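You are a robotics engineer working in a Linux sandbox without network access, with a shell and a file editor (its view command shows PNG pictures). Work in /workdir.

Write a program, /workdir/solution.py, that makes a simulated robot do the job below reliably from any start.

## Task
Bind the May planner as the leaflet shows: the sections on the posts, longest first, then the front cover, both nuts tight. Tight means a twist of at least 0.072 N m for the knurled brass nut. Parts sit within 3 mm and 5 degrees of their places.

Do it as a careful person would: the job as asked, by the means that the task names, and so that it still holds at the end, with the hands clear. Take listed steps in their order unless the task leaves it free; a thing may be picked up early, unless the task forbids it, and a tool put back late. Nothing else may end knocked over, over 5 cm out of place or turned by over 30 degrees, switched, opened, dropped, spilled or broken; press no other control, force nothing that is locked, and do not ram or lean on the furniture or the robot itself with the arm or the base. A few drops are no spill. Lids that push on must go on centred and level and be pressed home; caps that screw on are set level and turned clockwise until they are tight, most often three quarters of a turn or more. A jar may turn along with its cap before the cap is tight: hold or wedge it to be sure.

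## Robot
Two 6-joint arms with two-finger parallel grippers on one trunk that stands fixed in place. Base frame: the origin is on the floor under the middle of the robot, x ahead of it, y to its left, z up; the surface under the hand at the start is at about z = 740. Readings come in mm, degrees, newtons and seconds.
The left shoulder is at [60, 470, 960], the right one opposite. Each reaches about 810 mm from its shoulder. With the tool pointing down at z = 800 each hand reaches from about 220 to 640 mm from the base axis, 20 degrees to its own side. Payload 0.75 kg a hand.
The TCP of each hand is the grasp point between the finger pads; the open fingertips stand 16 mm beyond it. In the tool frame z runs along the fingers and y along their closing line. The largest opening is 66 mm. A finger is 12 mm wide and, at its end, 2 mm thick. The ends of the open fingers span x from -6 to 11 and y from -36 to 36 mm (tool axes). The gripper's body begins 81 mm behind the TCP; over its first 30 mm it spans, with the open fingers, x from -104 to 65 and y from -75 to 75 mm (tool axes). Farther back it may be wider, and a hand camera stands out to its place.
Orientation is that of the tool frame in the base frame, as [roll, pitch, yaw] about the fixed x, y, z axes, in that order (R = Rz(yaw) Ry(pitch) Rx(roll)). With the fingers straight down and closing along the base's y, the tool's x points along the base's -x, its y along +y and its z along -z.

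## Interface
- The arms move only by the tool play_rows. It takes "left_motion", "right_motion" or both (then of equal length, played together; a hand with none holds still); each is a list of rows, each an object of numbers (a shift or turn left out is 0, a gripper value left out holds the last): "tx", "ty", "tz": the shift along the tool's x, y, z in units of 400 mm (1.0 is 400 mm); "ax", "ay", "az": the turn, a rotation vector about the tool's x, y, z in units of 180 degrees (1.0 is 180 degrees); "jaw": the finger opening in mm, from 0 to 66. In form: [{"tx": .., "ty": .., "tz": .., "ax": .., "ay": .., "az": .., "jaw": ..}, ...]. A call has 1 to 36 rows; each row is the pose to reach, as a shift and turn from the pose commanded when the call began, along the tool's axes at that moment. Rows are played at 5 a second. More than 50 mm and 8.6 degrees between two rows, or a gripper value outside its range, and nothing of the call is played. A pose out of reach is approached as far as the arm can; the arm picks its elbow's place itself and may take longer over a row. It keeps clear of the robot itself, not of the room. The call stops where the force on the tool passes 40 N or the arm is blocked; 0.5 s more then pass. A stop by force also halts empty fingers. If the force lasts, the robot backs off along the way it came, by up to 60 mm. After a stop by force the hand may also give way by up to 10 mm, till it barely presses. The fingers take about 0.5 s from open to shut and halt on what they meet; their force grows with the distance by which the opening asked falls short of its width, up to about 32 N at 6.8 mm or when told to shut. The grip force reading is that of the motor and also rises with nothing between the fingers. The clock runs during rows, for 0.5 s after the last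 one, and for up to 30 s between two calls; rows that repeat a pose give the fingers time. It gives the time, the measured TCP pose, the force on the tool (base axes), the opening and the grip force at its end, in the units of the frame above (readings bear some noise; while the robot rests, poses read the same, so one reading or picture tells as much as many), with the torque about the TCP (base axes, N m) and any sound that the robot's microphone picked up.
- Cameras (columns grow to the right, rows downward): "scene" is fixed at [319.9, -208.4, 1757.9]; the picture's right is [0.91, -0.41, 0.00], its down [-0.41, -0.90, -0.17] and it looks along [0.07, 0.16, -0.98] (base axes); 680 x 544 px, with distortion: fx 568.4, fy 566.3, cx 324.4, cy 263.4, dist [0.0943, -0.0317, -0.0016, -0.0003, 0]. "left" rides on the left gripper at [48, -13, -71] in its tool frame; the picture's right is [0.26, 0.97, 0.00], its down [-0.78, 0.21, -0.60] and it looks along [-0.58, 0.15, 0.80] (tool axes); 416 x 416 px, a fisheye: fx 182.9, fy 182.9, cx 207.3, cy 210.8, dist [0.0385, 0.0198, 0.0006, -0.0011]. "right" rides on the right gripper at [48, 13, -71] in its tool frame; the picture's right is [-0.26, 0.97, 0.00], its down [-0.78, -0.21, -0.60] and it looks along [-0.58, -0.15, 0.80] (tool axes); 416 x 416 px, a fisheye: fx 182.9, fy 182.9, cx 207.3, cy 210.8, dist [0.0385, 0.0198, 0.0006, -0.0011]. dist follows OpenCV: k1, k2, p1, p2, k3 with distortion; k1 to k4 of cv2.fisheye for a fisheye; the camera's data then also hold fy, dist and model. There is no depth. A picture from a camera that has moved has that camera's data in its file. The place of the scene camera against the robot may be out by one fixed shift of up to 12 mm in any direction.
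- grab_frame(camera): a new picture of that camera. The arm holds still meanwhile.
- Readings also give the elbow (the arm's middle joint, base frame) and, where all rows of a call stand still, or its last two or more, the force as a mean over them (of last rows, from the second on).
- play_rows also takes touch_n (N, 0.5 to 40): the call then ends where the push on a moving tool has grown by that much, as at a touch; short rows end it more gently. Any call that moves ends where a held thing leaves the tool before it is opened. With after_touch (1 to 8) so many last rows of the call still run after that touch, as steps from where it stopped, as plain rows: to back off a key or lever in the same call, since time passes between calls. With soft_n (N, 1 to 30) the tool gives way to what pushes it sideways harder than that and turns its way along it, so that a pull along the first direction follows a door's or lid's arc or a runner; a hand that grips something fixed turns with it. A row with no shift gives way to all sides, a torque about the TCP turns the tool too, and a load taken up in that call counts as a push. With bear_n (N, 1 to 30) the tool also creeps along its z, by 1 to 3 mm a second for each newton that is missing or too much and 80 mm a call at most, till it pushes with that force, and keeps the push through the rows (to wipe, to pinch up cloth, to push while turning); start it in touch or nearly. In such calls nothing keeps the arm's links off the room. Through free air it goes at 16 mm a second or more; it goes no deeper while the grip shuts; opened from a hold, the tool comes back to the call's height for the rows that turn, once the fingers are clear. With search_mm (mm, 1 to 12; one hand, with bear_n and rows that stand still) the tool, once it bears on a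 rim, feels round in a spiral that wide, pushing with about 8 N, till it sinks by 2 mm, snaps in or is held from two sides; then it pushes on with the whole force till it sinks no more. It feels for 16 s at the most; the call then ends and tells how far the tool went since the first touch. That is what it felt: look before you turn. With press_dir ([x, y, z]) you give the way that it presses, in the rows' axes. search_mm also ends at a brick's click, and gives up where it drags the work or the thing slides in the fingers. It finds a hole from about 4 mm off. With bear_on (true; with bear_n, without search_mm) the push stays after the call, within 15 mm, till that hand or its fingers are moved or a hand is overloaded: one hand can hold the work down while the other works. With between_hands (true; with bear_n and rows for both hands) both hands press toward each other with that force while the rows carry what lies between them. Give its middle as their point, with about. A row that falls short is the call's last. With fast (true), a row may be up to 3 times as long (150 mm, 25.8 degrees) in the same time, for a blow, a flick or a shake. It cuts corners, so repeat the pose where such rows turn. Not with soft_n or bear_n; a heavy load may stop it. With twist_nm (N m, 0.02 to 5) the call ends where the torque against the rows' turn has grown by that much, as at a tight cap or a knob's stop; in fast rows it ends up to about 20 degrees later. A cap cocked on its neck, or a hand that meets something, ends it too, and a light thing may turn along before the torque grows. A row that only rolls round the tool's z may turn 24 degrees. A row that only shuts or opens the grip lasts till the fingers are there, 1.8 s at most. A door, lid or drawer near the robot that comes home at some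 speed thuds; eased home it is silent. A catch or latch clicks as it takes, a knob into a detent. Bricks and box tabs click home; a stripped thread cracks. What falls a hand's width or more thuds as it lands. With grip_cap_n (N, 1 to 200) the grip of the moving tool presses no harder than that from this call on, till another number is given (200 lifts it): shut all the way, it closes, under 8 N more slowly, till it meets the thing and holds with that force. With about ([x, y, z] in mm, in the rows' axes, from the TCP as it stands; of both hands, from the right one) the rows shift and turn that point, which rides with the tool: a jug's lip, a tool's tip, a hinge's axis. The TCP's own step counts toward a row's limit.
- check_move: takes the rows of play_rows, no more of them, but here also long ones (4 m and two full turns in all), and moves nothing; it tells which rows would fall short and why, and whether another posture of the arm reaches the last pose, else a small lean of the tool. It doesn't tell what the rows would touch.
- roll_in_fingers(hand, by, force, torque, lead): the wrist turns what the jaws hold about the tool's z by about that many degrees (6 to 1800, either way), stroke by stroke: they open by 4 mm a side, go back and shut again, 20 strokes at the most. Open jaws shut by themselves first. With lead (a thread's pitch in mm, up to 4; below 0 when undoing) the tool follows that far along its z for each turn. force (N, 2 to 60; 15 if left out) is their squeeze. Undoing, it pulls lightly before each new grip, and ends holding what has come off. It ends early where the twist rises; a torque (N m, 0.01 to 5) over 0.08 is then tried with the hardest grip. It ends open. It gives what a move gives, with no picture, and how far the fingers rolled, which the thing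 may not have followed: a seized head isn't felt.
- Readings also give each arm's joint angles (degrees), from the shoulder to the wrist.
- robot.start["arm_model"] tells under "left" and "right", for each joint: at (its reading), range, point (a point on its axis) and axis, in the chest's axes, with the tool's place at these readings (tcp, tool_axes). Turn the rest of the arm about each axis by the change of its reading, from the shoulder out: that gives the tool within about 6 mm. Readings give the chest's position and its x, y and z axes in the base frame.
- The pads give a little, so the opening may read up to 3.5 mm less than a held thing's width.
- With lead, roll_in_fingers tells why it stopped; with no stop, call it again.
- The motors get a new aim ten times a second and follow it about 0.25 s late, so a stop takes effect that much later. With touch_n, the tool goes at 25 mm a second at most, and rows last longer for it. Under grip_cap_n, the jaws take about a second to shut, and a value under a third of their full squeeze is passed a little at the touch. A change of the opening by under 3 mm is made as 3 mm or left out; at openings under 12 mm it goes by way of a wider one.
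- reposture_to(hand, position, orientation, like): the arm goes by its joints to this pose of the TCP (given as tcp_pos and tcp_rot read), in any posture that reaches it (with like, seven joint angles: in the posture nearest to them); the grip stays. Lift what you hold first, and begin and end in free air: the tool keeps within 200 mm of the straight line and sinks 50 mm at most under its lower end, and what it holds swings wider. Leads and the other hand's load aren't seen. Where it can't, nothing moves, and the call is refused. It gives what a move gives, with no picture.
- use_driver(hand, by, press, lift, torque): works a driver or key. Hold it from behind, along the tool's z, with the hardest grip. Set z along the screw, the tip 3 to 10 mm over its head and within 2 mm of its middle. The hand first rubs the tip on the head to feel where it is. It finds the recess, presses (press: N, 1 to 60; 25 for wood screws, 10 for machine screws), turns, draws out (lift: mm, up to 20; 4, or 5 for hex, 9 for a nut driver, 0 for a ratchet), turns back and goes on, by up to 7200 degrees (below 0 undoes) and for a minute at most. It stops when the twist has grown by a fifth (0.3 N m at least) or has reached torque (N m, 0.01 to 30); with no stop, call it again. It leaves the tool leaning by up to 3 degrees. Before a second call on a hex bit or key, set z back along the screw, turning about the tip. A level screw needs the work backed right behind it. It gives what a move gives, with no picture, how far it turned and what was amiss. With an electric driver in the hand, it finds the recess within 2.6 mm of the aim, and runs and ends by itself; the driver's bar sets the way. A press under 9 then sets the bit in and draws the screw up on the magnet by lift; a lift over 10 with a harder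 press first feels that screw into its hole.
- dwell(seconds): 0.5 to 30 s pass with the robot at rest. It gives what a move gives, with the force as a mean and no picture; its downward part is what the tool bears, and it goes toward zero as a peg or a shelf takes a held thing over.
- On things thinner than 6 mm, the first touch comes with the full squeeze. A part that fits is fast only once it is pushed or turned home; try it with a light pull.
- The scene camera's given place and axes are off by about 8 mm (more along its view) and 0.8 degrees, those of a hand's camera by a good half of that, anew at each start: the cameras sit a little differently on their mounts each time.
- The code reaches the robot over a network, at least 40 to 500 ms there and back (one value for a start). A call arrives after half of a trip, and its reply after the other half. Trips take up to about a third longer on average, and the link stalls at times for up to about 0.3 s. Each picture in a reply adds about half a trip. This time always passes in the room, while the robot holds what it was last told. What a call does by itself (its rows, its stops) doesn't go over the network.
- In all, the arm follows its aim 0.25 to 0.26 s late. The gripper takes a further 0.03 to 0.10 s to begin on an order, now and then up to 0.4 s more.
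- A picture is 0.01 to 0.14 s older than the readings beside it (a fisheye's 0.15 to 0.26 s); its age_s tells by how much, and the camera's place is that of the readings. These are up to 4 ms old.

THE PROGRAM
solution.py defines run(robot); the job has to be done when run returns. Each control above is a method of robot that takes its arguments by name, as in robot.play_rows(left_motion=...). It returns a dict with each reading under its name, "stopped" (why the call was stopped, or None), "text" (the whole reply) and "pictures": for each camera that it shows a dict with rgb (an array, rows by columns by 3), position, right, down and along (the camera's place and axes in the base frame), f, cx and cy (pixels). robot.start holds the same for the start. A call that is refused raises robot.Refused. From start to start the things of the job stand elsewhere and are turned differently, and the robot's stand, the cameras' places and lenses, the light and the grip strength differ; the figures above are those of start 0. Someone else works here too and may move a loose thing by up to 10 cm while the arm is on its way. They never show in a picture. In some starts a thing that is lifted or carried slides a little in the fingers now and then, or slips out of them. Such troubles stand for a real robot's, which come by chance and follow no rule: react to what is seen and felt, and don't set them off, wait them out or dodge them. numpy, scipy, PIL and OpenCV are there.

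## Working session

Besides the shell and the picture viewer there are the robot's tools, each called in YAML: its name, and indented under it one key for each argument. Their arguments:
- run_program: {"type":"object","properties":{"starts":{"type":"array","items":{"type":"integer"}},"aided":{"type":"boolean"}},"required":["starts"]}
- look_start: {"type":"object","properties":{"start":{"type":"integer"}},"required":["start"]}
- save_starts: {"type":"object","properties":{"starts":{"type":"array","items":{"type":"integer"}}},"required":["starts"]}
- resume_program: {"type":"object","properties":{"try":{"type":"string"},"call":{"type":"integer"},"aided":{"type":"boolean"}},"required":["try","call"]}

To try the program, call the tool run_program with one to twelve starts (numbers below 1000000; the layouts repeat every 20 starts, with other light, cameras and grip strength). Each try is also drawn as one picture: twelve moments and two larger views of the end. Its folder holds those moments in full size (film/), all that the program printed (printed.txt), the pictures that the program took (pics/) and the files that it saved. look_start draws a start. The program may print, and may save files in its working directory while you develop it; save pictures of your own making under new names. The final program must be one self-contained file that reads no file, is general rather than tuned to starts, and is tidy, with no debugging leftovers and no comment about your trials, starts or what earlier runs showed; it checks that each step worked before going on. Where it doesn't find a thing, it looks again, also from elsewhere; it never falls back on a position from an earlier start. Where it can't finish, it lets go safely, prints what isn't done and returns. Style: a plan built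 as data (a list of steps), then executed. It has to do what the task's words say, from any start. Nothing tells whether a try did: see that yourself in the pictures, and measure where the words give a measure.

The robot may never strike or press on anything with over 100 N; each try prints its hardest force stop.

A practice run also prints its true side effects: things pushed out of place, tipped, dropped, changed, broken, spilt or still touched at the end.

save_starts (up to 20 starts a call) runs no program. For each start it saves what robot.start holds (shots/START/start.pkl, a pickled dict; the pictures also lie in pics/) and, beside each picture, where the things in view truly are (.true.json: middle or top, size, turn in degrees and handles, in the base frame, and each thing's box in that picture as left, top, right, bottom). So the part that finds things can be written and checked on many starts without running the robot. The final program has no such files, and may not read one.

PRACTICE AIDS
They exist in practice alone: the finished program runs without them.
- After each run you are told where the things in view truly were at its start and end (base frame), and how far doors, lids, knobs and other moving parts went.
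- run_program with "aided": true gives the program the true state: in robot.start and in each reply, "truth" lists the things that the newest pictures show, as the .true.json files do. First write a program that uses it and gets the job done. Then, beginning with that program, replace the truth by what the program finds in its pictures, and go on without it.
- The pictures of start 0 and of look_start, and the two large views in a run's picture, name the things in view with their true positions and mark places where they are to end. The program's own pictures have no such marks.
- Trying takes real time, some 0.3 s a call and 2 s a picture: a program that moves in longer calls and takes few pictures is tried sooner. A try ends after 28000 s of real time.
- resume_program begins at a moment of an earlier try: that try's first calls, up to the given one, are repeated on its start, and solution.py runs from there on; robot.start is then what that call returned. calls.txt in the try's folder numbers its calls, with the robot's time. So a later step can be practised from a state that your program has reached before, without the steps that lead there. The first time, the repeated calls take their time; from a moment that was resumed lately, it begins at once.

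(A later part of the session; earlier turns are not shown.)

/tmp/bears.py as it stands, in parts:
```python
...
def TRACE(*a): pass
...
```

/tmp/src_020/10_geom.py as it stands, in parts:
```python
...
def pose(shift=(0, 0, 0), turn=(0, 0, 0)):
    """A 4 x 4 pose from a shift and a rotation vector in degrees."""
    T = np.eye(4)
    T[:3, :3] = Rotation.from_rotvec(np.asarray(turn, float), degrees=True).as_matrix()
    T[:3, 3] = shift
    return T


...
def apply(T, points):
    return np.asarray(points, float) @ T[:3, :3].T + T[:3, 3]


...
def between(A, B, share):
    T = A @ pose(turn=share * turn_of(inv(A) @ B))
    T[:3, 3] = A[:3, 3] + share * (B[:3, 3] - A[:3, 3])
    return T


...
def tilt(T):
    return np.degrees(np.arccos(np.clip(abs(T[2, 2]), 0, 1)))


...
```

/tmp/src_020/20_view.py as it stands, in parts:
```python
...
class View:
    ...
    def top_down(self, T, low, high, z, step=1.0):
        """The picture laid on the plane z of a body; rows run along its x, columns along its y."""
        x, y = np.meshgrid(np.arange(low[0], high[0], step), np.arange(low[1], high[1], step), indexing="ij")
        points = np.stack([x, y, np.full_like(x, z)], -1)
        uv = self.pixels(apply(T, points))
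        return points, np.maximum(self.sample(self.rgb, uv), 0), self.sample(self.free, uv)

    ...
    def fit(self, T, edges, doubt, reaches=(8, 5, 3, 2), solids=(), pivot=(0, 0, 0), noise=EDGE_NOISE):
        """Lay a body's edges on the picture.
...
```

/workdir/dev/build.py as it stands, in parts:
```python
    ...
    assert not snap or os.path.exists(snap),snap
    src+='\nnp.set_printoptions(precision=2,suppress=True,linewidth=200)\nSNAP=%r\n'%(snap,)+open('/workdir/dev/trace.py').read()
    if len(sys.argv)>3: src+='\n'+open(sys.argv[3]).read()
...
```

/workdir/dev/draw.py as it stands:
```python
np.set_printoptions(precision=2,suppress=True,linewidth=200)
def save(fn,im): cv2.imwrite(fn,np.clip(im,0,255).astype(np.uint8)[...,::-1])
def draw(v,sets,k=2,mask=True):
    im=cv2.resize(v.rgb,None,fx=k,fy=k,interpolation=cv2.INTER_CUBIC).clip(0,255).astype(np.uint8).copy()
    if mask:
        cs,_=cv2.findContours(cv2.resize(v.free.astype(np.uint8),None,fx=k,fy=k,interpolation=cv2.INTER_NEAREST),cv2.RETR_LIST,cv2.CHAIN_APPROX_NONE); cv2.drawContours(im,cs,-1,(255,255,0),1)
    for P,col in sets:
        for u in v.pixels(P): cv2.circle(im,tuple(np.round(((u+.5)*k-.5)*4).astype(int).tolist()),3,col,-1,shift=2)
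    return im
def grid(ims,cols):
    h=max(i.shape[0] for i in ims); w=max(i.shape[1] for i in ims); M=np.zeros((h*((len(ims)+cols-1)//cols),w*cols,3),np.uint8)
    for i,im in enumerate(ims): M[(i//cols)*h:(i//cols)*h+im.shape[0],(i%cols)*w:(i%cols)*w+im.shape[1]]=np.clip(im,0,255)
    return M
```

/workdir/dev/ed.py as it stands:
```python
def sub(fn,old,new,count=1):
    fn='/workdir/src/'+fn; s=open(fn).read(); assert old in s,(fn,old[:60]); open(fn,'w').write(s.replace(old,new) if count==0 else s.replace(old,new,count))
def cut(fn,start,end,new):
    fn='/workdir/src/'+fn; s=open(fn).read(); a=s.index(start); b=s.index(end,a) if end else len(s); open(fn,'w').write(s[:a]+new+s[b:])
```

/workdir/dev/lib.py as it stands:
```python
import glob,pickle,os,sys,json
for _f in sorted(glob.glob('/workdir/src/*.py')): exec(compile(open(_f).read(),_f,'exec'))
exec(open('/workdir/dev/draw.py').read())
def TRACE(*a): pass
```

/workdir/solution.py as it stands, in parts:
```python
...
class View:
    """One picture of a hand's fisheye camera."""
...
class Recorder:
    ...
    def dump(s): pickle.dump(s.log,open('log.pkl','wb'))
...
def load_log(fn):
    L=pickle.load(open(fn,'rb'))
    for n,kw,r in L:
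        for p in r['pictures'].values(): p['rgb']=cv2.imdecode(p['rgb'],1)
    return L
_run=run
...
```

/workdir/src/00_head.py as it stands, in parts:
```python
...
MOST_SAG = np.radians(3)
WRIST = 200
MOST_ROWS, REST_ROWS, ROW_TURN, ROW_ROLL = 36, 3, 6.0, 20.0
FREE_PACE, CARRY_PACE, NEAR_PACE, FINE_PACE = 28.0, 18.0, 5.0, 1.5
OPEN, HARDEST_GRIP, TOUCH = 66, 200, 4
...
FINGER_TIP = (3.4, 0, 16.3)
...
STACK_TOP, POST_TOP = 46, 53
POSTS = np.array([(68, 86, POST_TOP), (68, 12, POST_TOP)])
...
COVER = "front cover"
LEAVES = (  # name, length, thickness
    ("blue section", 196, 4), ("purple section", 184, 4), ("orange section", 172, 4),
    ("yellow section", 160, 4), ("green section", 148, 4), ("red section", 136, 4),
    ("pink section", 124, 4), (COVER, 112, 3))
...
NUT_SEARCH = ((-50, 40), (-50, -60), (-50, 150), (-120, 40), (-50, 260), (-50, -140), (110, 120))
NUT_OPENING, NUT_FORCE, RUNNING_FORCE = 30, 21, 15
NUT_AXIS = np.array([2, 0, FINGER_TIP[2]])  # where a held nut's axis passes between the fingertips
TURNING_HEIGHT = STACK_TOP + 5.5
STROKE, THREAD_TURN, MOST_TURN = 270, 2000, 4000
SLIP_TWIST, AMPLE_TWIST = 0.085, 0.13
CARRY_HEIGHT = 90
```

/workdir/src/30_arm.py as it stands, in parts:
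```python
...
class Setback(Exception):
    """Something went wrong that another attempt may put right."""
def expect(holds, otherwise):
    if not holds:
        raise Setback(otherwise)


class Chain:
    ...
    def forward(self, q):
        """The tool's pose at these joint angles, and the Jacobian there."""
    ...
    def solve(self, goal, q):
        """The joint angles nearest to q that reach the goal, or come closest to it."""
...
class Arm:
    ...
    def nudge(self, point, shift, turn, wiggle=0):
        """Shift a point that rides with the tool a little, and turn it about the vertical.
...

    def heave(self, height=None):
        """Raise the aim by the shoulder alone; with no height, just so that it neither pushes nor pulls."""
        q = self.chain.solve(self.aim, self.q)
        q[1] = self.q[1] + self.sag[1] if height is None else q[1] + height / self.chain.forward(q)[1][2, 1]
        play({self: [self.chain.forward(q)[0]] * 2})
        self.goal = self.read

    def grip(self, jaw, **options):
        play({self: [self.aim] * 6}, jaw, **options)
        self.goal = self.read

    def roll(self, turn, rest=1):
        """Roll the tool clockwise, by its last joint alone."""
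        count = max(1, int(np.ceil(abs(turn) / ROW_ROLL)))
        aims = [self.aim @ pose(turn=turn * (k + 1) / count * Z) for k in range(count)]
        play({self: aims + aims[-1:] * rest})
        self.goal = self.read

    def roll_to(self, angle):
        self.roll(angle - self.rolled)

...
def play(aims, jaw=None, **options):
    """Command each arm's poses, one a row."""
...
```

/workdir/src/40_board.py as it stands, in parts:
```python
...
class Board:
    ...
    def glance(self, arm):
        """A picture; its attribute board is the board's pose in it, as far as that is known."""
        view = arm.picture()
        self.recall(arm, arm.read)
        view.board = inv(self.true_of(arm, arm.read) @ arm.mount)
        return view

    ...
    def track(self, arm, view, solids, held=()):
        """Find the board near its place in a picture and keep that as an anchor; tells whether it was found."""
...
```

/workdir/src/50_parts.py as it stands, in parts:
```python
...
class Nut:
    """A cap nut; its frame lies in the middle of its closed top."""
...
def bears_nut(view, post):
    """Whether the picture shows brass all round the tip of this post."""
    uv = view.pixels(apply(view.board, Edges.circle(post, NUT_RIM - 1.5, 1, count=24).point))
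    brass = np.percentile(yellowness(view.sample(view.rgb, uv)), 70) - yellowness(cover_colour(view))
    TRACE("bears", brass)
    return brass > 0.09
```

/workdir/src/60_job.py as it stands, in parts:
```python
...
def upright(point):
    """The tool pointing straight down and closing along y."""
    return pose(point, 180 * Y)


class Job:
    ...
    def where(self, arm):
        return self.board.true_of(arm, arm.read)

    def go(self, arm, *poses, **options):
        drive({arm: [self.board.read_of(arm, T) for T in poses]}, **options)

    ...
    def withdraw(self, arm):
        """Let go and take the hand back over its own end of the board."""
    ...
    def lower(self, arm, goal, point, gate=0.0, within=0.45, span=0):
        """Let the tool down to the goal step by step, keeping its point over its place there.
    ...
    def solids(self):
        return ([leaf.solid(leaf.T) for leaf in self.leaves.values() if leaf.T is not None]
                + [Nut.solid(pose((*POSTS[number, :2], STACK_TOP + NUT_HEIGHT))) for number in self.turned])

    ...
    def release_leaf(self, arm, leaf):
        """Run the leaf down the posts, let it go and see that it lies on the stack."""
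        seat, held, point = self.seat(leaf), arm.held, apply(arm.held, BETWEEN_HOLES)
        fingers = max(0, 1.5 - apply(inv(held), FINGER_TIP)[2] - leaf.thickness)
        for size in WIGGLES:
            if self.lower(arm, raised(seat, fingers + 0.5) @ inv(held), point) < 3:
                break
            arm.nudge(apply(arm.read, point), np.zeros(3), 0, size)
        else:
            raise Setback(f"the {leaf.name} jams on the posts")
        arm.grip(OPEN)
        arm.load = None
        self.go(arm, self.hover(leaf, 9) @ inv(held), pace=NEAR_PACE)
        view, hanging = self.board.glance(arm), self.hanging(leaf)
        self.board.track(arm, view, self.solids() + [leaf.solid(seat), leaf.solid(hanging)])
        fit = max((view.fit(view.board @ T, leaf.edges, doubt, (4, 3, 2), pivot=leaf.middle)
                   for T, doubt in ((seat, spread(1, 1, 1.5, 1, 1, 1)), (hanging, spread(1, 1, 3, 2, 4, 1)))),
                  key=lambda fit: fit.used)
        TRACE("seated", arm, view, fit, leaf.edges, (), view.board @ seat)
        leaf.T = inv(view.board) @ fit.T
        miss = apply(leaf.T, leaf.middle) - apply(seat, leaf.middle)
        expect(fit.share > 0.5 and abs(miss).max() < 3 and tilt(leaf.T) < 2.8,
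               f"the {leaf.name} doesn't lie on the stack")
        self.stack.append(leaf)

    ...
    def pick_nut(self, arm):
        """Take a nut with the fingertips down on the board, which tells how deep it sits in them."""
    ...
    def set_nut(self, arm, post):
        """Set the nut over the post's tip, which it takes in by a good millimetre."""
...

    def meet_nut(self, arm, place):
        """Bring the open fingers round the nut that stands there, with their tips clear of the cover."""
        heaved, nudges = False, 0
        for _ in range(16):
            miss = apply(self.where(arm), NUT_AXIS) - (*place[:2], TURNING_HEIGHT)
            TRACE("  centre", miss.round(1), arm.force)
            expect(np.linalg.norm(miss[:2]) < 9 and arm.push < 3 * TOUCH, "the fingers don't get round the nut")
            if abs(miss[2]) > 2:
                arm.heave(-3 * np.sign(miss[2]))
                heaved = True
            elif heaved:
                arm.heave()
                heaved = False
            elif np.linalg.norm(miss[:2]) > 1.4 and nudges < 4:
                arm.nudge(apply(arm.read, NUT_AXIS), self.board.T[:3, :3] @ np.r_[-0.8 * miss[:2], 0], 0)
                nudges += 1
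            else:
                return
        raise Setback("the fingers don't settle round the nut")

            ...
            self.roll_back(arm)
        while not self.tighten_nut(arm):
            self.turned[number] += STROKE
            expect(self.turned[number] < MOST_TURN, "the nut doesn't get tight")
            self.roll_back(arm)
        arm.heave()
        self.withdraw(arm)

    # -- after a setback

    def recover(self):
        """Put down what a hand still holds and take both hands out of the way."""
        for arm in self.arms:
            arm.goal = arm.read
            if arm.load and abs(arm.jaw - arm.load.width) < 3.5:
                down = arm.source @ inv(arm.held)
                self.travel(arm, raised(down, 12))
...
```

View /tmp/m11.png

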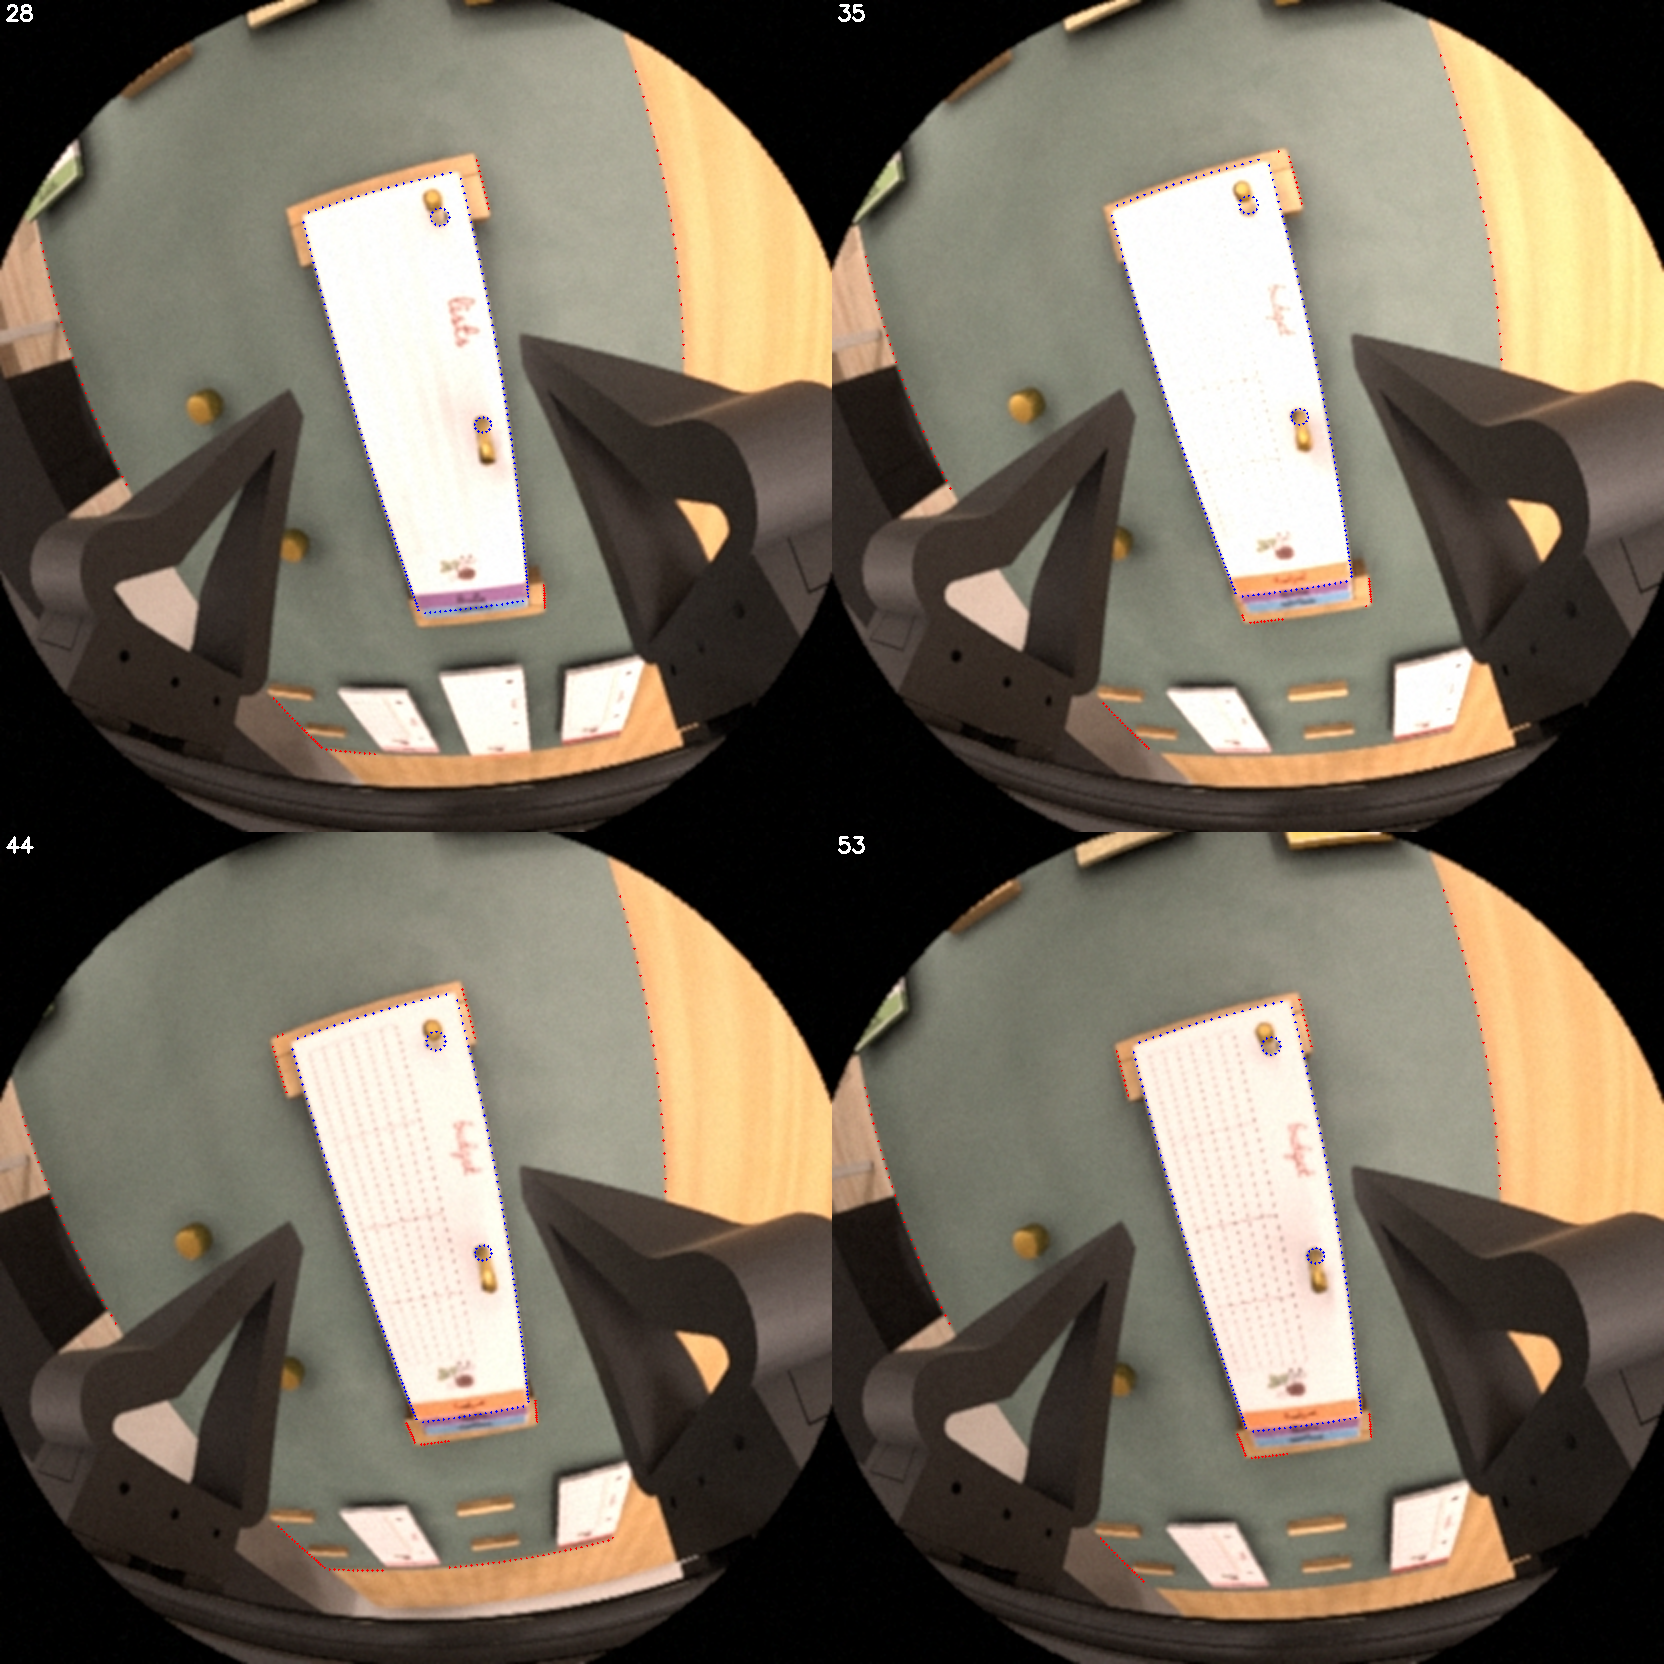

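```bash
cd /workdir && rm -rf /tmp/src_021 && cp -r src /tmp/src_021 && cat dev/ed.py && cat > /tmp/e1.py <<'E'
import sys; sys.path.insert(0,'/workdir/dev')
from ed import *
sub('00_head.py',"WRIST = 200\n","WRIST = 200\nJOINT_STIFFNESS = 1e5  # N mm for a radian\n")
sub('00_head.py',"""NUT_OPENING, NUT_FORCE, RUNNING_FORCE = 30, 21, 15
NUT_AXIS = np.array([2, 0, FINGER_TIP[2]])  # where a held nut's axis passes between the fingertips
TURNING_HEIGHT = STACK_TOP + 5.5
STROKE, THREAD_TURN, MOST_TURN = 270, 2000, 4000
""","""NUT_OPENING, NUT_FORCE, RUNNING_FORCE, BEARING_FORCE = 30, 21, 15, 6
NUT_AXIS = np.array([2, 0, FINGER_TIP[2]])  # where a carried nut's axis passes between the fingertips
ROLL_AXIS = FINGER_TIP[2] * np.array([0, 0, 1])
TURNING_HEIGHT, PITCH = STACK_TOP + 5.5, 0.8
STROKE, THREAD_TURN, MOST_TURN = 270, 2000, 4000
""")
sub('00_head.py',"CARRY_HEIGHT = 90\n","CARRY_HEIGHT, LANE = 90, -35\n")
cut('30_arm.py',"    def heave(self","    def grip(self",'''    def heave(self, height):
        """Raise the aim by the shoulder alone."""
        q = self.chain.solve(self.aim, self.q)
        q[1] += height / self.chain.forward(q)[1][2, 1]
        play({self: [self.chain.forward(q)[0]] * 2})
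        self.goal = self.read

    def bear(self, force):
        """Bear down that much harder on what the fingers hold."""
        q = self.chain.solve(self.aim, self.q) - force * self.chain.forward(self.q)[1][2] / JOINT_STIFFNESS
        play({self: [between(self.aim, self.chain.forward(q)[0], share) for share in (0.5, 1)]})
        self.goal = self.read

''')
sub('60_job.py',"""        expect(fit.share > 0.5 and abs(miss).max() < 3 and tilt(leaf.T) < 2.8,""","""        expect(fit.share > 0.5 and abs(miss).max() < 5 and tilt(leaf.T) < (2.8 if leaf.name == COVER else 4.5),""")
cut('60_job.py',"    def meet_nut(self","    # -- after a setback",'''    def meet_nut(self, arm, number, place):
        """Bring the open fingers round the nut whose axis is there, with their tips clear of the cover."""
        height, nudges = TURNING_HEIGHT + PITCH * max(0, THREAD_TURN - self.turned[number]) / 360, 0
        for _ in range(30):
            miss = apply(self.where(arm), ROLL_AXIS) - (*place[:2], height)
            TRACE("  centre", miss.round(1), arm.force)
            expect(np.linalg.norm(miss[:2]) < 9 and arm.push < 3 * TOUCH, "the fingers don't get round the nut")
            if abs(miss[2]) > 2.5:
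                arm.heave(-3 * np.sign(miss[2]))
            elif np.linalg.norm(miss[:2]) > 1.4 and nudges < 4:
                arm.nudge(apply(arm.read, ROLL_AXIS), self.board.T[:3, :3] @ np.r_[-0.7 * miss[:2], 0], 0)
                nudges += 1
            else:
                return
        raise Setback("the fingers don't settle round the nut")

    def reach_for_nut(self, arm, number):
        """Come down on a nut that was left on its post."""
        post = POSTS[number]
        for height, pace in ((65, CARRY_PACE), (40, NEAR_PACE)):
            self.go(arm, upright(post + height * Z), pace=pace, jaw=NUT_OPENING)
            view = self.board.glance(arm)
            expect(self.board.track(arm, view, self.solids()), "the board isn't where it was")
        if not bears_nut(view, post):
            del self.turned[number]
            raise Setback("the nut has come off its post")
        arm.roll_to(-STROKE / 2)
        now = self.where(arm)
        self.lower(arm, pose((*post[:2], TURNING_HEIGHT + 2) - apply(now, ROLL_AXIS)) @ now, ROLL_AXIS, 11, 1.5)
        self.meet_nut(arm, number, post)

    def roll_back(self, arm, number, axis=ROLL_AXIS):
        """Let go of the nut on its post and make ready for the next stroke."""
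        place = apply(self.where(arm), axis)
        TRACE("stroke", self.turned[number], arm.jaw, arm.twist, arm.force, place, np.degrees(self.where(arm)[:2, 2]))
        arm.bear(-BEARING_FORCE)
        arm.grip(NUT_OPENING)
        arm.roll_to(-STROKE / 2)
        self.meet_nut(arm, number, place)

    @staticmethod
    def grip_nut(arm, force):
        """Grip the nut and bear down on it, lest the light planner ride up out of its shallow cradle."""
        arm.grip(0, grip_cap_n=force)
        expect(abs(arm.jaw - Nut.width) < 3, "the fingers missed the nut on its post")
        arm.bear(BEARING_FORCE)

    def tighten_nut(self, arm):
        """Make a stroke in small steps with the hardest grip; tells whether the nut got tight.

        It is tight once it takes ample twist, over the joint's own friction, or enough
        twist while it stands still, so that its corners force the fingers apart.
        """
        idle, twists, jaws = [], [], []
        for _ in range(7):
            arm.roll(1.5, rest=2)
            idle.append(arm.twist)
        self.grip_nut(arm, HARDEST_GRIP)
        while arm.rolled < STROKE / 2:
            arm.roll(3.5, rest=2)
            twists.append(arm.twist - np.mean(idle[1:]))
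            jaws.append(arm.jaw)
            twist = sum(twists[-4:]) / 4
            if twist >= AMPLE_TWIST or twist >= SLIP_TWIST and arm.jaw > min(jaws) + 0.6:
                TRACE("tight", np.round(idle, 2), np.round(twists, 2), jaws, apply(self.where(arm), ROLL_AXIS), arm.force)
                return True
        TRACE("loose", np.round(idle, 2), np.round(twists, 2), jaws)
        return False

    def fasten(self, number):
        arm = self.left
        if number in self.turned:
            self.reach_for_nut(arm, number)
        else:
            self.pick_nut(arm)
            self.set_nut(arm, POSTS[number])
            self.turned[number] = STROKE / 2 - arm.rolled
            arm.bear(BEARING_FORCE / 2)
            arm.roll_to(STROKE / 2)
            self.roll_back(arm, number, arm.held[:3, 3])
        while self.turned[number] < THREAD_TURN:
            self.grip_nut(arm, RUNNING_FORCE)
            arm.roll_to(STROKE / 2)
            self.turned[number] += STROKE
            self.roll_back(arm, number)
        while not self.tighten_nut(arm):
            self.turned[number] += STROKE
            expect(self.turned[number] < MOST_TURN, "the nut doesn't get tight")
            self.roll_back(arm, number)
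        arm.bear(-BEARING_FORCE)
        self.withdraw(arm)

''')
E
python /tmp/e1.py && python dev/build.py 021_start9 628
```

```text
def sub(fn,old,new,count=1):
    fn='/workdir/src/'+fn; s=open(fn).read(); assert old in s,(fn,old[:60]); open(fn,'w').write(s.replace(old,new) if count==0 else s.replace(old,new,count))
def cut(fn,start,end,new):
    fn='/workdir/src/'+fn; s=open(fn).read(); a=s.index(start); b=s.index(end,a) if end else len(s); open(fn,'w').write(s[:a]+new+s[b:])
```

resume_program:
  try: "021_start9"
  call: 628

```text
start 9: the program ran to its end; ended at 1452 s after 182 calls; force stops 0; side effects: none; picture: runs/022_start9/film.png
truly, at the start (base frame, mm): blue planner section middle [398.0, 230.0, 760.0], turned -90.0 degrees; purple planner section middle [313.0, -280.0, 760.0], turned -90.0 degrees; orange planner section middle [483.0, -280.0, 760.0], turned -90.0 degrees; yellow planner section middle [568.0, 230.0, 760.0], turned -90.0 degrees; green planner section middle [313.0, 230.0, 760.0], turned -90.0 degrees; red planner section middle [567.0, -280.0, 760.0], turned -90.0 degrees; pink planner section middle [397.0, -280.0, 760.0], turned -90.0 degrees; planner front cover middle [482.0, 230.0, 759.0], turned -90.0 degrees; knurled brass nut middle [379.0, 38.0, 755.0], turned -129.0 degrees; knurled brass nut middle [380.0, -65.0, 755.0], turned 90.0 degrees; binding board middle [440.0, -25.0, 752.0], turned -90.0 degrees; planner back board middle [490.0, -25.0, 781.0], turned -90.0 degrees
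truly, at the end (base frame, mm): blue planner section middle [485.0, -22.0, 766.0], turned -90.0 degrees; purple planner section middle [485.0, -16.0, 770.0], turned -90.0 degrees; orange planner section middle [485.0, -10.0, 774.0], turned -90.0 degrees; yellow planner section middle [485.0, -4.0, 778.0], turned -90.0 degrees; green planner section middle [485.0, 2.0, 782.0], turned -90.0 degrees; red planner section middle [485.0, 8.0, 786.0], turned -90.0 degrees; pink planner section middle [484.0, 14.0, 790.0], turned -90.0 degrees; planner front cover middle [484.0, 20.0, 793.0], turned -91.0 degrees; knurled brass nut middle [503.0, 62.0, 801.0], turned 65.0 degrees; planner back board middle [484.0, -24.0, 781.0], turned -90.0 degrees; binding board middle [435.0, -25.0, 752.0], turned -90.0 degrees; ink pad block middle [560.0, 722.0, 752.0], turned -90.0 degrees
The planner is bound.
```

```bash
cd /workdir; grep -v "  low\|track\|nut?\|slide" runs/022_start9/dbg.txt | cut -c1-330 | head -70
```

```text
[628/101] step screw the second nut tight
[632/103] nutfit left 36/36 0.34 inn [-0.1  0.2 -0.1  0.  -0.   0. ] sig [0.2 0.1 0.3 0.1 0.1 0.1]
[634/104] nutfit left 36/36 0.35 inn [-0.2 -0.1  0.1 -0.   0.  -0. ] sig [0.2 0.1 0.3 0.1 0.1 0.1]
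[646/105] nutfit left 36/36 0.42 inn [ 0.3  0.1  0.   0.   0.  -0. ] sig [0.1 0.1 0.2 0.1 0.1 0.1]
[646/105] in hand [1.75 0.06 4.29]
[650/106] nutfit left 34/36 0.47 inn [-0.2 -0.1  0.   0.   0.  -0. ] sig [0.1 0.1 0.2 0.1 0.1 0.1]
[650/106] in hand [ 1.98 -0.01  4.25]
[661/107] set 1.930018581741443 1.930018581741443
[663/107] stroke 179.65370313006844 14.2 0.16806068765129642 [-0.9 -0.3 13.1] [69.37 11.25 58.28] [0.01 1.16]
[666/107]   centre [ 2.1 -1.9 -3.3] [ 0.  -0.5  0.5]
[667/107]   centre [ 2.4 -2.2 -5.3] [ 2.4 -2.6  0.2]
[668/107]   centre [ 1.1 -1.1 -4.8] [-1.2  1.3 -0.4]
[669/107]   centre [ 2.  -1.6 -4.1] [ 1.7 -2.  -0.7]
[670/107]   centre [ 2.  -1.5 -2.9] [ 1.4 -1.5 -1.1]
[671/107]   centre [ 2.5 -2.9  2. ] [ 2.8 -2.5 -0.8]
[672/107]   centre [ 1.5 -1.8  4.1] [ 0.1 -0.4 -0.1]
[673/107]   centre [ 1.2 -1.5  4.3] [-0.4  0.6 -0.5]
[674/107]   centre [ 1.5 -1.8  4.5] [ 0.7  0.3 -0.6]
[675/107]   centre [ 2.1 -2.4  3.6] [ 2.6 -2.3 -0.8]
[676/107]   centre [ 1.2 -1.5  3.3] [-1.   0.9  0.2]
[677/107]   centre [ 1.1 -1.2  1.6] [ 0.5 -1.7  0. ]
[678/107]   centre [-0.5  0.8  1.3] [-2.7  3.5  0.5]
[681/107] stroke 449.65370313006844 14.2 0.1534775092096555 [ 2.7 -2.5 10.7] [68.56 12.36 46.44] [-0.09  1.56]
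[684/107]   centre [-0.7  1.5 -6.1] [-1.7  2.  -0.4]
[685/107]   centre [-0.1  1.5 -4.8] [-0.6  2.  -1.4]
[686/107]   centre [ 1.6 -0.1 -3.9] [ 2.6 -2.8 -0.7]
[687/107]   centre [ 0.2  1.  -3.4] [-0.7  0.9 -1.9]
[688/107]   centre [ 1.9 -1.   0.5] [ 3.5 -3.  -0.8]
[689/107]   centre [ 1.3 -0.7  0.9] [ 3.3 -2.4 -1.1]
[690/107]   centre [0.1 0.1 1.4] [ 1.9 -2.4 -1.1]
[693/107] stroke 719.6537031300684 14.4 0.06359631446071949 [-0.6  0.4  6. ] [65.75 12.37 53.54] [-0.48  1.55]
[696/107]   centre [ 1.7 -0.2  1.8] [ 1.1 -0.1 -1. ]
[697/107]   centre [0.9 0.4 2.1] [ 1.6 -0.4 -0.4]
[700/107] stroke 989.6537031300684 14.4 0.07373114547248232 [ 1.1 -0.7  4.6] [67.21 12.21 53.53] [-0.28  1.35]
[703/107]   centre [ 0.7 -0.3  5.3] [ 2.8 -3.1 -1.6]
[704/107]   centre [ 0.5 -0.2  5.3] [ 1.6 -0.1 -0.8]
[705/107]   centre [0.  0.3 2.5] [ 2.8 -2.3 -0.1]
[708/107] stroke 1259.6537031300684 14.4 0.021695950416869458 [ 2.7 -3.  10. ] [66.95 12.44 52.34] [-0.49  1.45]
[711/107]   centre [-0.4  1.   1.5] [ 0.8  0.  -0.7]
[714/107] stroke 1529.6537031300684 14.4 0.041597679190717524 [ 4.9 -4.2  9.1] [67.71 12.64 51.24] [-0.29  1.46]
[717/107]   centre [-1.4  1.1  0.9] [-0.4  0.6 -0.6]
[718/107]   centre [-0.8  0.3  3.9] [-2.3  1.7 -0.9]
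[719/107]   centre [ 0.4 -0.9  3. ] [ 2.  -2.   0.1]
[720/107]   centre [ 0.4 -0.9  1. ] [ 1.7 -1.5  0.3]
[723/107] stroke 1799.6537031300684 14.4 -0.02774624906250223 [ 4.8 -4.  10.5] [67.18 12.77 46.94] [-0.38  1.55]
[726/107]   centre [-0.5 -0.2 -4. ] [ 2.8 -3.3 -0.1]
[727/107]   centre [-1.4  1.1 -1.6] [-0.6  1.3 -1.5]
[728/107]   centre [ 0.4 -0.5 -1.5] [ 0.7 -1.9  0.3]
[731/107] stroke 2069.6537031300686 14.4 0.07270662781106284 [ 2.7 -3.1  8.4] [67.75 12.59 46.54] [-0.5   1.65]
[734/107]   centre [-1.2  1.6 -4.3] [-0.9  0.9 -0.9]
[735/107]   centre [-0.5  0.7 -3.8] [ 3.1 -3.8 -0.9]
[736/107]   centre [-0.7  0.8 -2.1] [ 0.  -0.2 -0.5]
[783/107] tight [-0.01  0.01  0.03  0.04  0.07  0.03  0.05] [-0.02  0.   -0.02 -0.01 -0.02 -0.02  0.01 -0.    0.01  0.    0.    0.02 -0.    0.02  0.    0.    0.02  0.03 -0.02  0.02 -0.01  0.    0.    0.02  0.05  0.02  0.    0.03  0.01  0.07  0.06  0.11  0.09
  0.09  0.06  0.15  0.18  0.14] [14.6, 14.6, 14.6, 14.6, 14.6, 14.6, 14.6, 14.6, 14.6, 14.6, 14.2, 14.2, 14.2, 14.2, 14.2, 14.2, 14.2, 14.1, 14.1, 14.1, 14.1, 14.1, 14.1, 14.1, 14.1, 14.1, 14.1, 14.1, 14.1, 14.1, 14.1, 14.1, 14.1, 14.1, 14.1, 14.1, 14.2, 14.2] [67.82 11.75 51.83] [ 1.  -2.1  9.6]
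[810/109] board [432.3 -24.3 745.4   0.    0.   -0.4]
```

```bash
cd /workdir && grep -v "  low" runs/020_start6/dbg.txt | sed -n '/^\[18[0-9]/,$p' | grep -v "held \|holes\|track" | cut -c1-140 | tail -42; ls runs/020_start6 runs/020_start6/pics | head -30; ls runs/020_start6/pics | wc -l
```

```text
[183/38] grip 54.0 [  -1.6  -51.7    9.5  117.7 -117.5   18.2]
[198/40] leaf left 185/185 0.22 inn [ 0.7  4.5 -2.2  0.1  1.2  0.3] sig [0.  0.1 0.1 0.2 0.4 0. ]
[200/41] leaf left 184/184 0.17 inn [ 0.4 -0.  -0.1  0.1 -0.7  0.3] sig [0.  0.1 0.1 0.1 0.2 0. ]
[209/41] grip 54.0 [   0.7  -51.9   10.   117.7 -118.1   19.2]
[236/47] seated left 169/184 0.27 inn [ 0.3  0.5  0.7 -0.3  1.3 -0.2] sig [0.  0.1 0.1 0.1 0.3 0. ]
[239/47] step put the green section on the posts
[241/48] leaf left 178/179 0.23 inn [ 0.9  1.7 -2.8  1.5 -0.1  1.6] sig [0.  0.1 0.1 0.2 0.4 0. ]
[243/49] leaf left 176/176 0.20 inn [ 0.4  1.2 -1.8 -0.2 -1.   0.5] sig [0.  0.1 0.1 0.1 0.2 0. ]
[252/49] grip 54.0 [   0.2  -52.4    9.6  117.6 -118.2   19. ]
[308/65] seated left 145/176 0.18 inn [ 0.1 -0.7  1.3 -0.1  0.5  0.5] sig [0.  0.1 0.1 0.1 0.4 0. ]
[311/65] step put the red section on the posts
[313/66] leaf left 37/170 0.17 inn [ -6.  -12.1  -5.5   0.1  -0.4   1.8] sig [0.1 0.5 0.9 0.7 1.9 0.2]
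[313/66] SETBACK the red section isn't where it was
[327/69] leaf right 166/167 0.23 inn [-1.4 -5.1  1.8  0.6  0.4  0.1] sig [0.  0.1 0.1 0.2 0.5 0. ]
[329/70] leaf right 162/163 0.22 inn [ 0.4 -0.  -0.5 -0.1 -0.1 -0.2] sig [0.  0.1 0.1 0.1 0.3 0. ]
[335/70] grip 54.0 [  -0.8  -68.9    8.8 -117.4 -117.4  -18.2]
[353/73] leaf right 167/167 0.24 inn [-0.6 -4.3  0.2  0.6  1.1  0.1] sig [0.1 0.1 0.1 0.2 0.5 0. ]
[355/74] leaf right 163/163 0.21 inn [ 0.3 -0.2 -0.5 -0.1 -0.1 -0.2] sig [0.  0.1 0.1 0.1 0.3 0. ]
[363/74] grip 54.0 [   0.2  -68.1   10.  -117.4 -117.3  -19.1]
[385/79] seated right 158/163 0.19 inn [-0.1  0.6  1.3  0.1  0.5 -0. ] sig [0.  0.1 0.1 0.1 0.3 0. ]
[388/79] step put the pink section on the posts
[390/80] leaf right 157/159 0.32 inn [-0.8 -4.1 -2.2  1.1  0.8 -0.9] sig [0.1 0.1 0.1 0.3 0.5 0.1]
[392/81] leaf right 153/153 0.17 inn [ 0.5 -0.4 -1.  -0.3 -0.9 -0.2] sig [0.  0.1 0.1 0.1 0.3 0. ]
[398/81] grip 54.0 [   0.6  -68.1    8.8 -117.2 -117.3  -18.9]
runs/020_start6:
calls.txt
dbg.txt
film
film.png
pics
printed.txt
snap_0.pkl
snap_13.pkl
snap_131.pkl
snap_174.pkl
snap_239.pkl
snap_31.pkl
snap_311.pkl
snap_388.pkl
snap_4.pkl
snap_45.pkl
snap_88.pkl
solution.py

runs/020_start6/pics:
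000_left.json
000_left.png
000_right.json
000_right.png
000_scene.json
000_scene.png
003_left.json
003_left.png
004_right.json
174
```

```bash
cd /workdir && nproc && free -g | head -2 && cat > dev/views.py <<'E'
# dumps the views of a run with their board poses: views.py RUN -> /tmp/views/RUN.pkl
import os,sys; name=sys.argv[1]; os.environ['DBG']=f'/tmp/views/{name}.txt'
exec(compile(open(f'/workdir/runs/{name}/solution.py').read(),'solution','exec'),globals())
SHOTS=__import__('collections').deque(maxlen=0); OUT={}; _T=TRACE; LAST={}
_vi=View.__init__
def vi(self,p): _vi(self,p); self.raw=dict(p,rgb=cv2.imencode('.png',p['rgb'])[1])
View.__init__=vi
def TRACE(tag,*a):
    _T(tag,*a)
    if tag in('track','leaf','held','seated','nutfit'):
        arm,view,fit=a[:3]; job=STATE['job']
        e=OUT.setdefault(STATE['pics'] if tag!='track' else STATE['pics'],{}) if False else OUT.setdefault(id(view.raw),dict(raw=view.raw,n=STATE['pics'],side=arm.side,free=np.packbits(view.free),fits=[],board=view.board,leaves={k:l.T for k,l in job.leaves.items()},stack=[l.name for l in job.stack],mount=arm.mount,jaw=arm.jaw,step=STATE['done']))
        e['fits'].append((tag,fit.T,fit.used,fit.seen,len(a[3])))
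        if tag=='track' and fit.used>=35 and fit.share>0.5: e['board']=fit.T
os.makedirs(f'/tmp/views/s_{name}',exist_ok=True); STATE['dir']=f'/tmp/views/s_{name}'
try: _run(Recorder(None,load_log(f'/workdir/runs/{name}/log.pkl')))
except SystemExit as e: print(e)
pickle.dump(list(OUT.values()),open(f'/tmp/views/{name}.pkl','wb'))
E
mkdir -p /tmp/views; ls runs/*/log.pkl | cut -d/ -f2 | grep "^02[01]" | OMP_NUM_THREADS=1 timeout 570 xargs -P 4 -I{} python dev/views.py {} >/tmp/views.out 2>&1; tail -3 /tmp/views.out; ls -la /tmp/views/*.pkl
```

```text
2
               total        used        free      shared  buff/cache   available
Mem:               3           0           3           0           0           3
Trying to screw the second nut tight: no loose nut is to be seen
Trying to screw the second nut tight: no loose nut is to be seen
Not done: screw the second nut tight; slide the board back to its place
-rw-r--r-- 1 agent agent 24976117 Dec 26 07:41 /tmp/views/020_start10.pkl
-rw-r--r-- 1 agent agent 28031705 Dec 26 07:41 /tmp/views/020_start2.pkl
-rw-r--r-- 1 agent agent 24772644 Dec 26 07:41 /tmp/views/020_start4.pkl
-rw-r--r-- 1 agent agent 27287956 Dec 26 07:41 /tmp/views/020_start5.pkl
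-rw-r--r-- 1 agent agent 27233213 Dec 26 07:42 /tmp/views/020_start7.pkl
-rw-r--r-- 1 agent agent 30058329 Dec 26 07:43 /tmp/views/020_start8.pkl
-rw-r--r-- 1 agent agent 28967337 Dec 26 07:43 /tmp/views/020_start9.pkl
-rw-r--r-- 1 agent agent 29079887 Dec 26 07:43 /tmp/views/021_start1.pkl
-rw-r--r-- 1 agent agent 29530285 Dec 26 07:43 /tmp/views/021_start11.pkl
-rw-r--r-- 1 agent agent 24336575 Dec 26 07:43 /tmp/views/021_start18.pkl
-rw-r--r-- 1 agent agent 27259348 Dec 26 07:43 /tmp/views/021_start3.pkl
-rw-r--r-- 1 agent agent 26213143 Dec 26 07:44 /tmp/views/021_start6.pkl
-rw-r--r-- 1 agent agent 23967881 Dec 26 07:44 /tmp/views/021_start7.pkl
-rw-r--r-- 1 agent agent 24911386 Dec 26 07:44 /tmp/views/021_start8.pkl
-rw-r--r-- 1 agent agent 39053501 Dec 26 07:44 /tmp/views/021_start9.pkl
```

```bash
cd /workdir && cat >> dev/lib.py <<'E'
def load_views(run):
    V=pickle.load(open(f'/tmp/views/{run}.pkl','rb'))
    return V
def mkview(e):
    v=View(dict(e['raw'],rgb=cv2.imdecode(e['raw']['rgb'],1))); v.free=np.unpackbits(e['free'])[:416*416].reshape(416,416)>0; v.board=e['board']; return v
RUNS=[os.path.basename(f)[:-4] for f in sorted(glob.glob('/tmp/views/*.pkl'))]
E
cat > /tmp/t1.py <<'E'
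exec(open('/workdir/dev/lib.py').read())
rows=[]
for run_ in RUNS:
    V=load_views(run_); ref=[e for e in V if e['step']==4][0]['leaves']
    sv=[e for e in V if e['step']==3][-2:]
    strips=[]
    for name,L,th in LEAVES:
        T=ref[name]
        if T is None: strips.append(np.zeros((235,70,3))); continue
        e=[e for e in sv if (e['side']=='left')==(T[1,3]>0)][0]; v=mkview(e)
        _,rgb,free=v.top_down(v.board@T,(-35,-225),(35,10),0)
        strips.append((rgb*(0.4+0.6*free[...,None])).transpose(1,0,2)[::-1])
    rows.append(np.hstack(strips))
rows+= [0*rows[0]]*(-len(rows)%3)
im=np.vstack([np.hstack(rows[i:i+3]) for i in range(0,len(rows),3)])
cv2.imwrite('/tmp/m.png',np.clip(im,0,255).astype(np.uint8)[...,::-1])
E
python /tmp/t1.py
```

```text
(no output)
```

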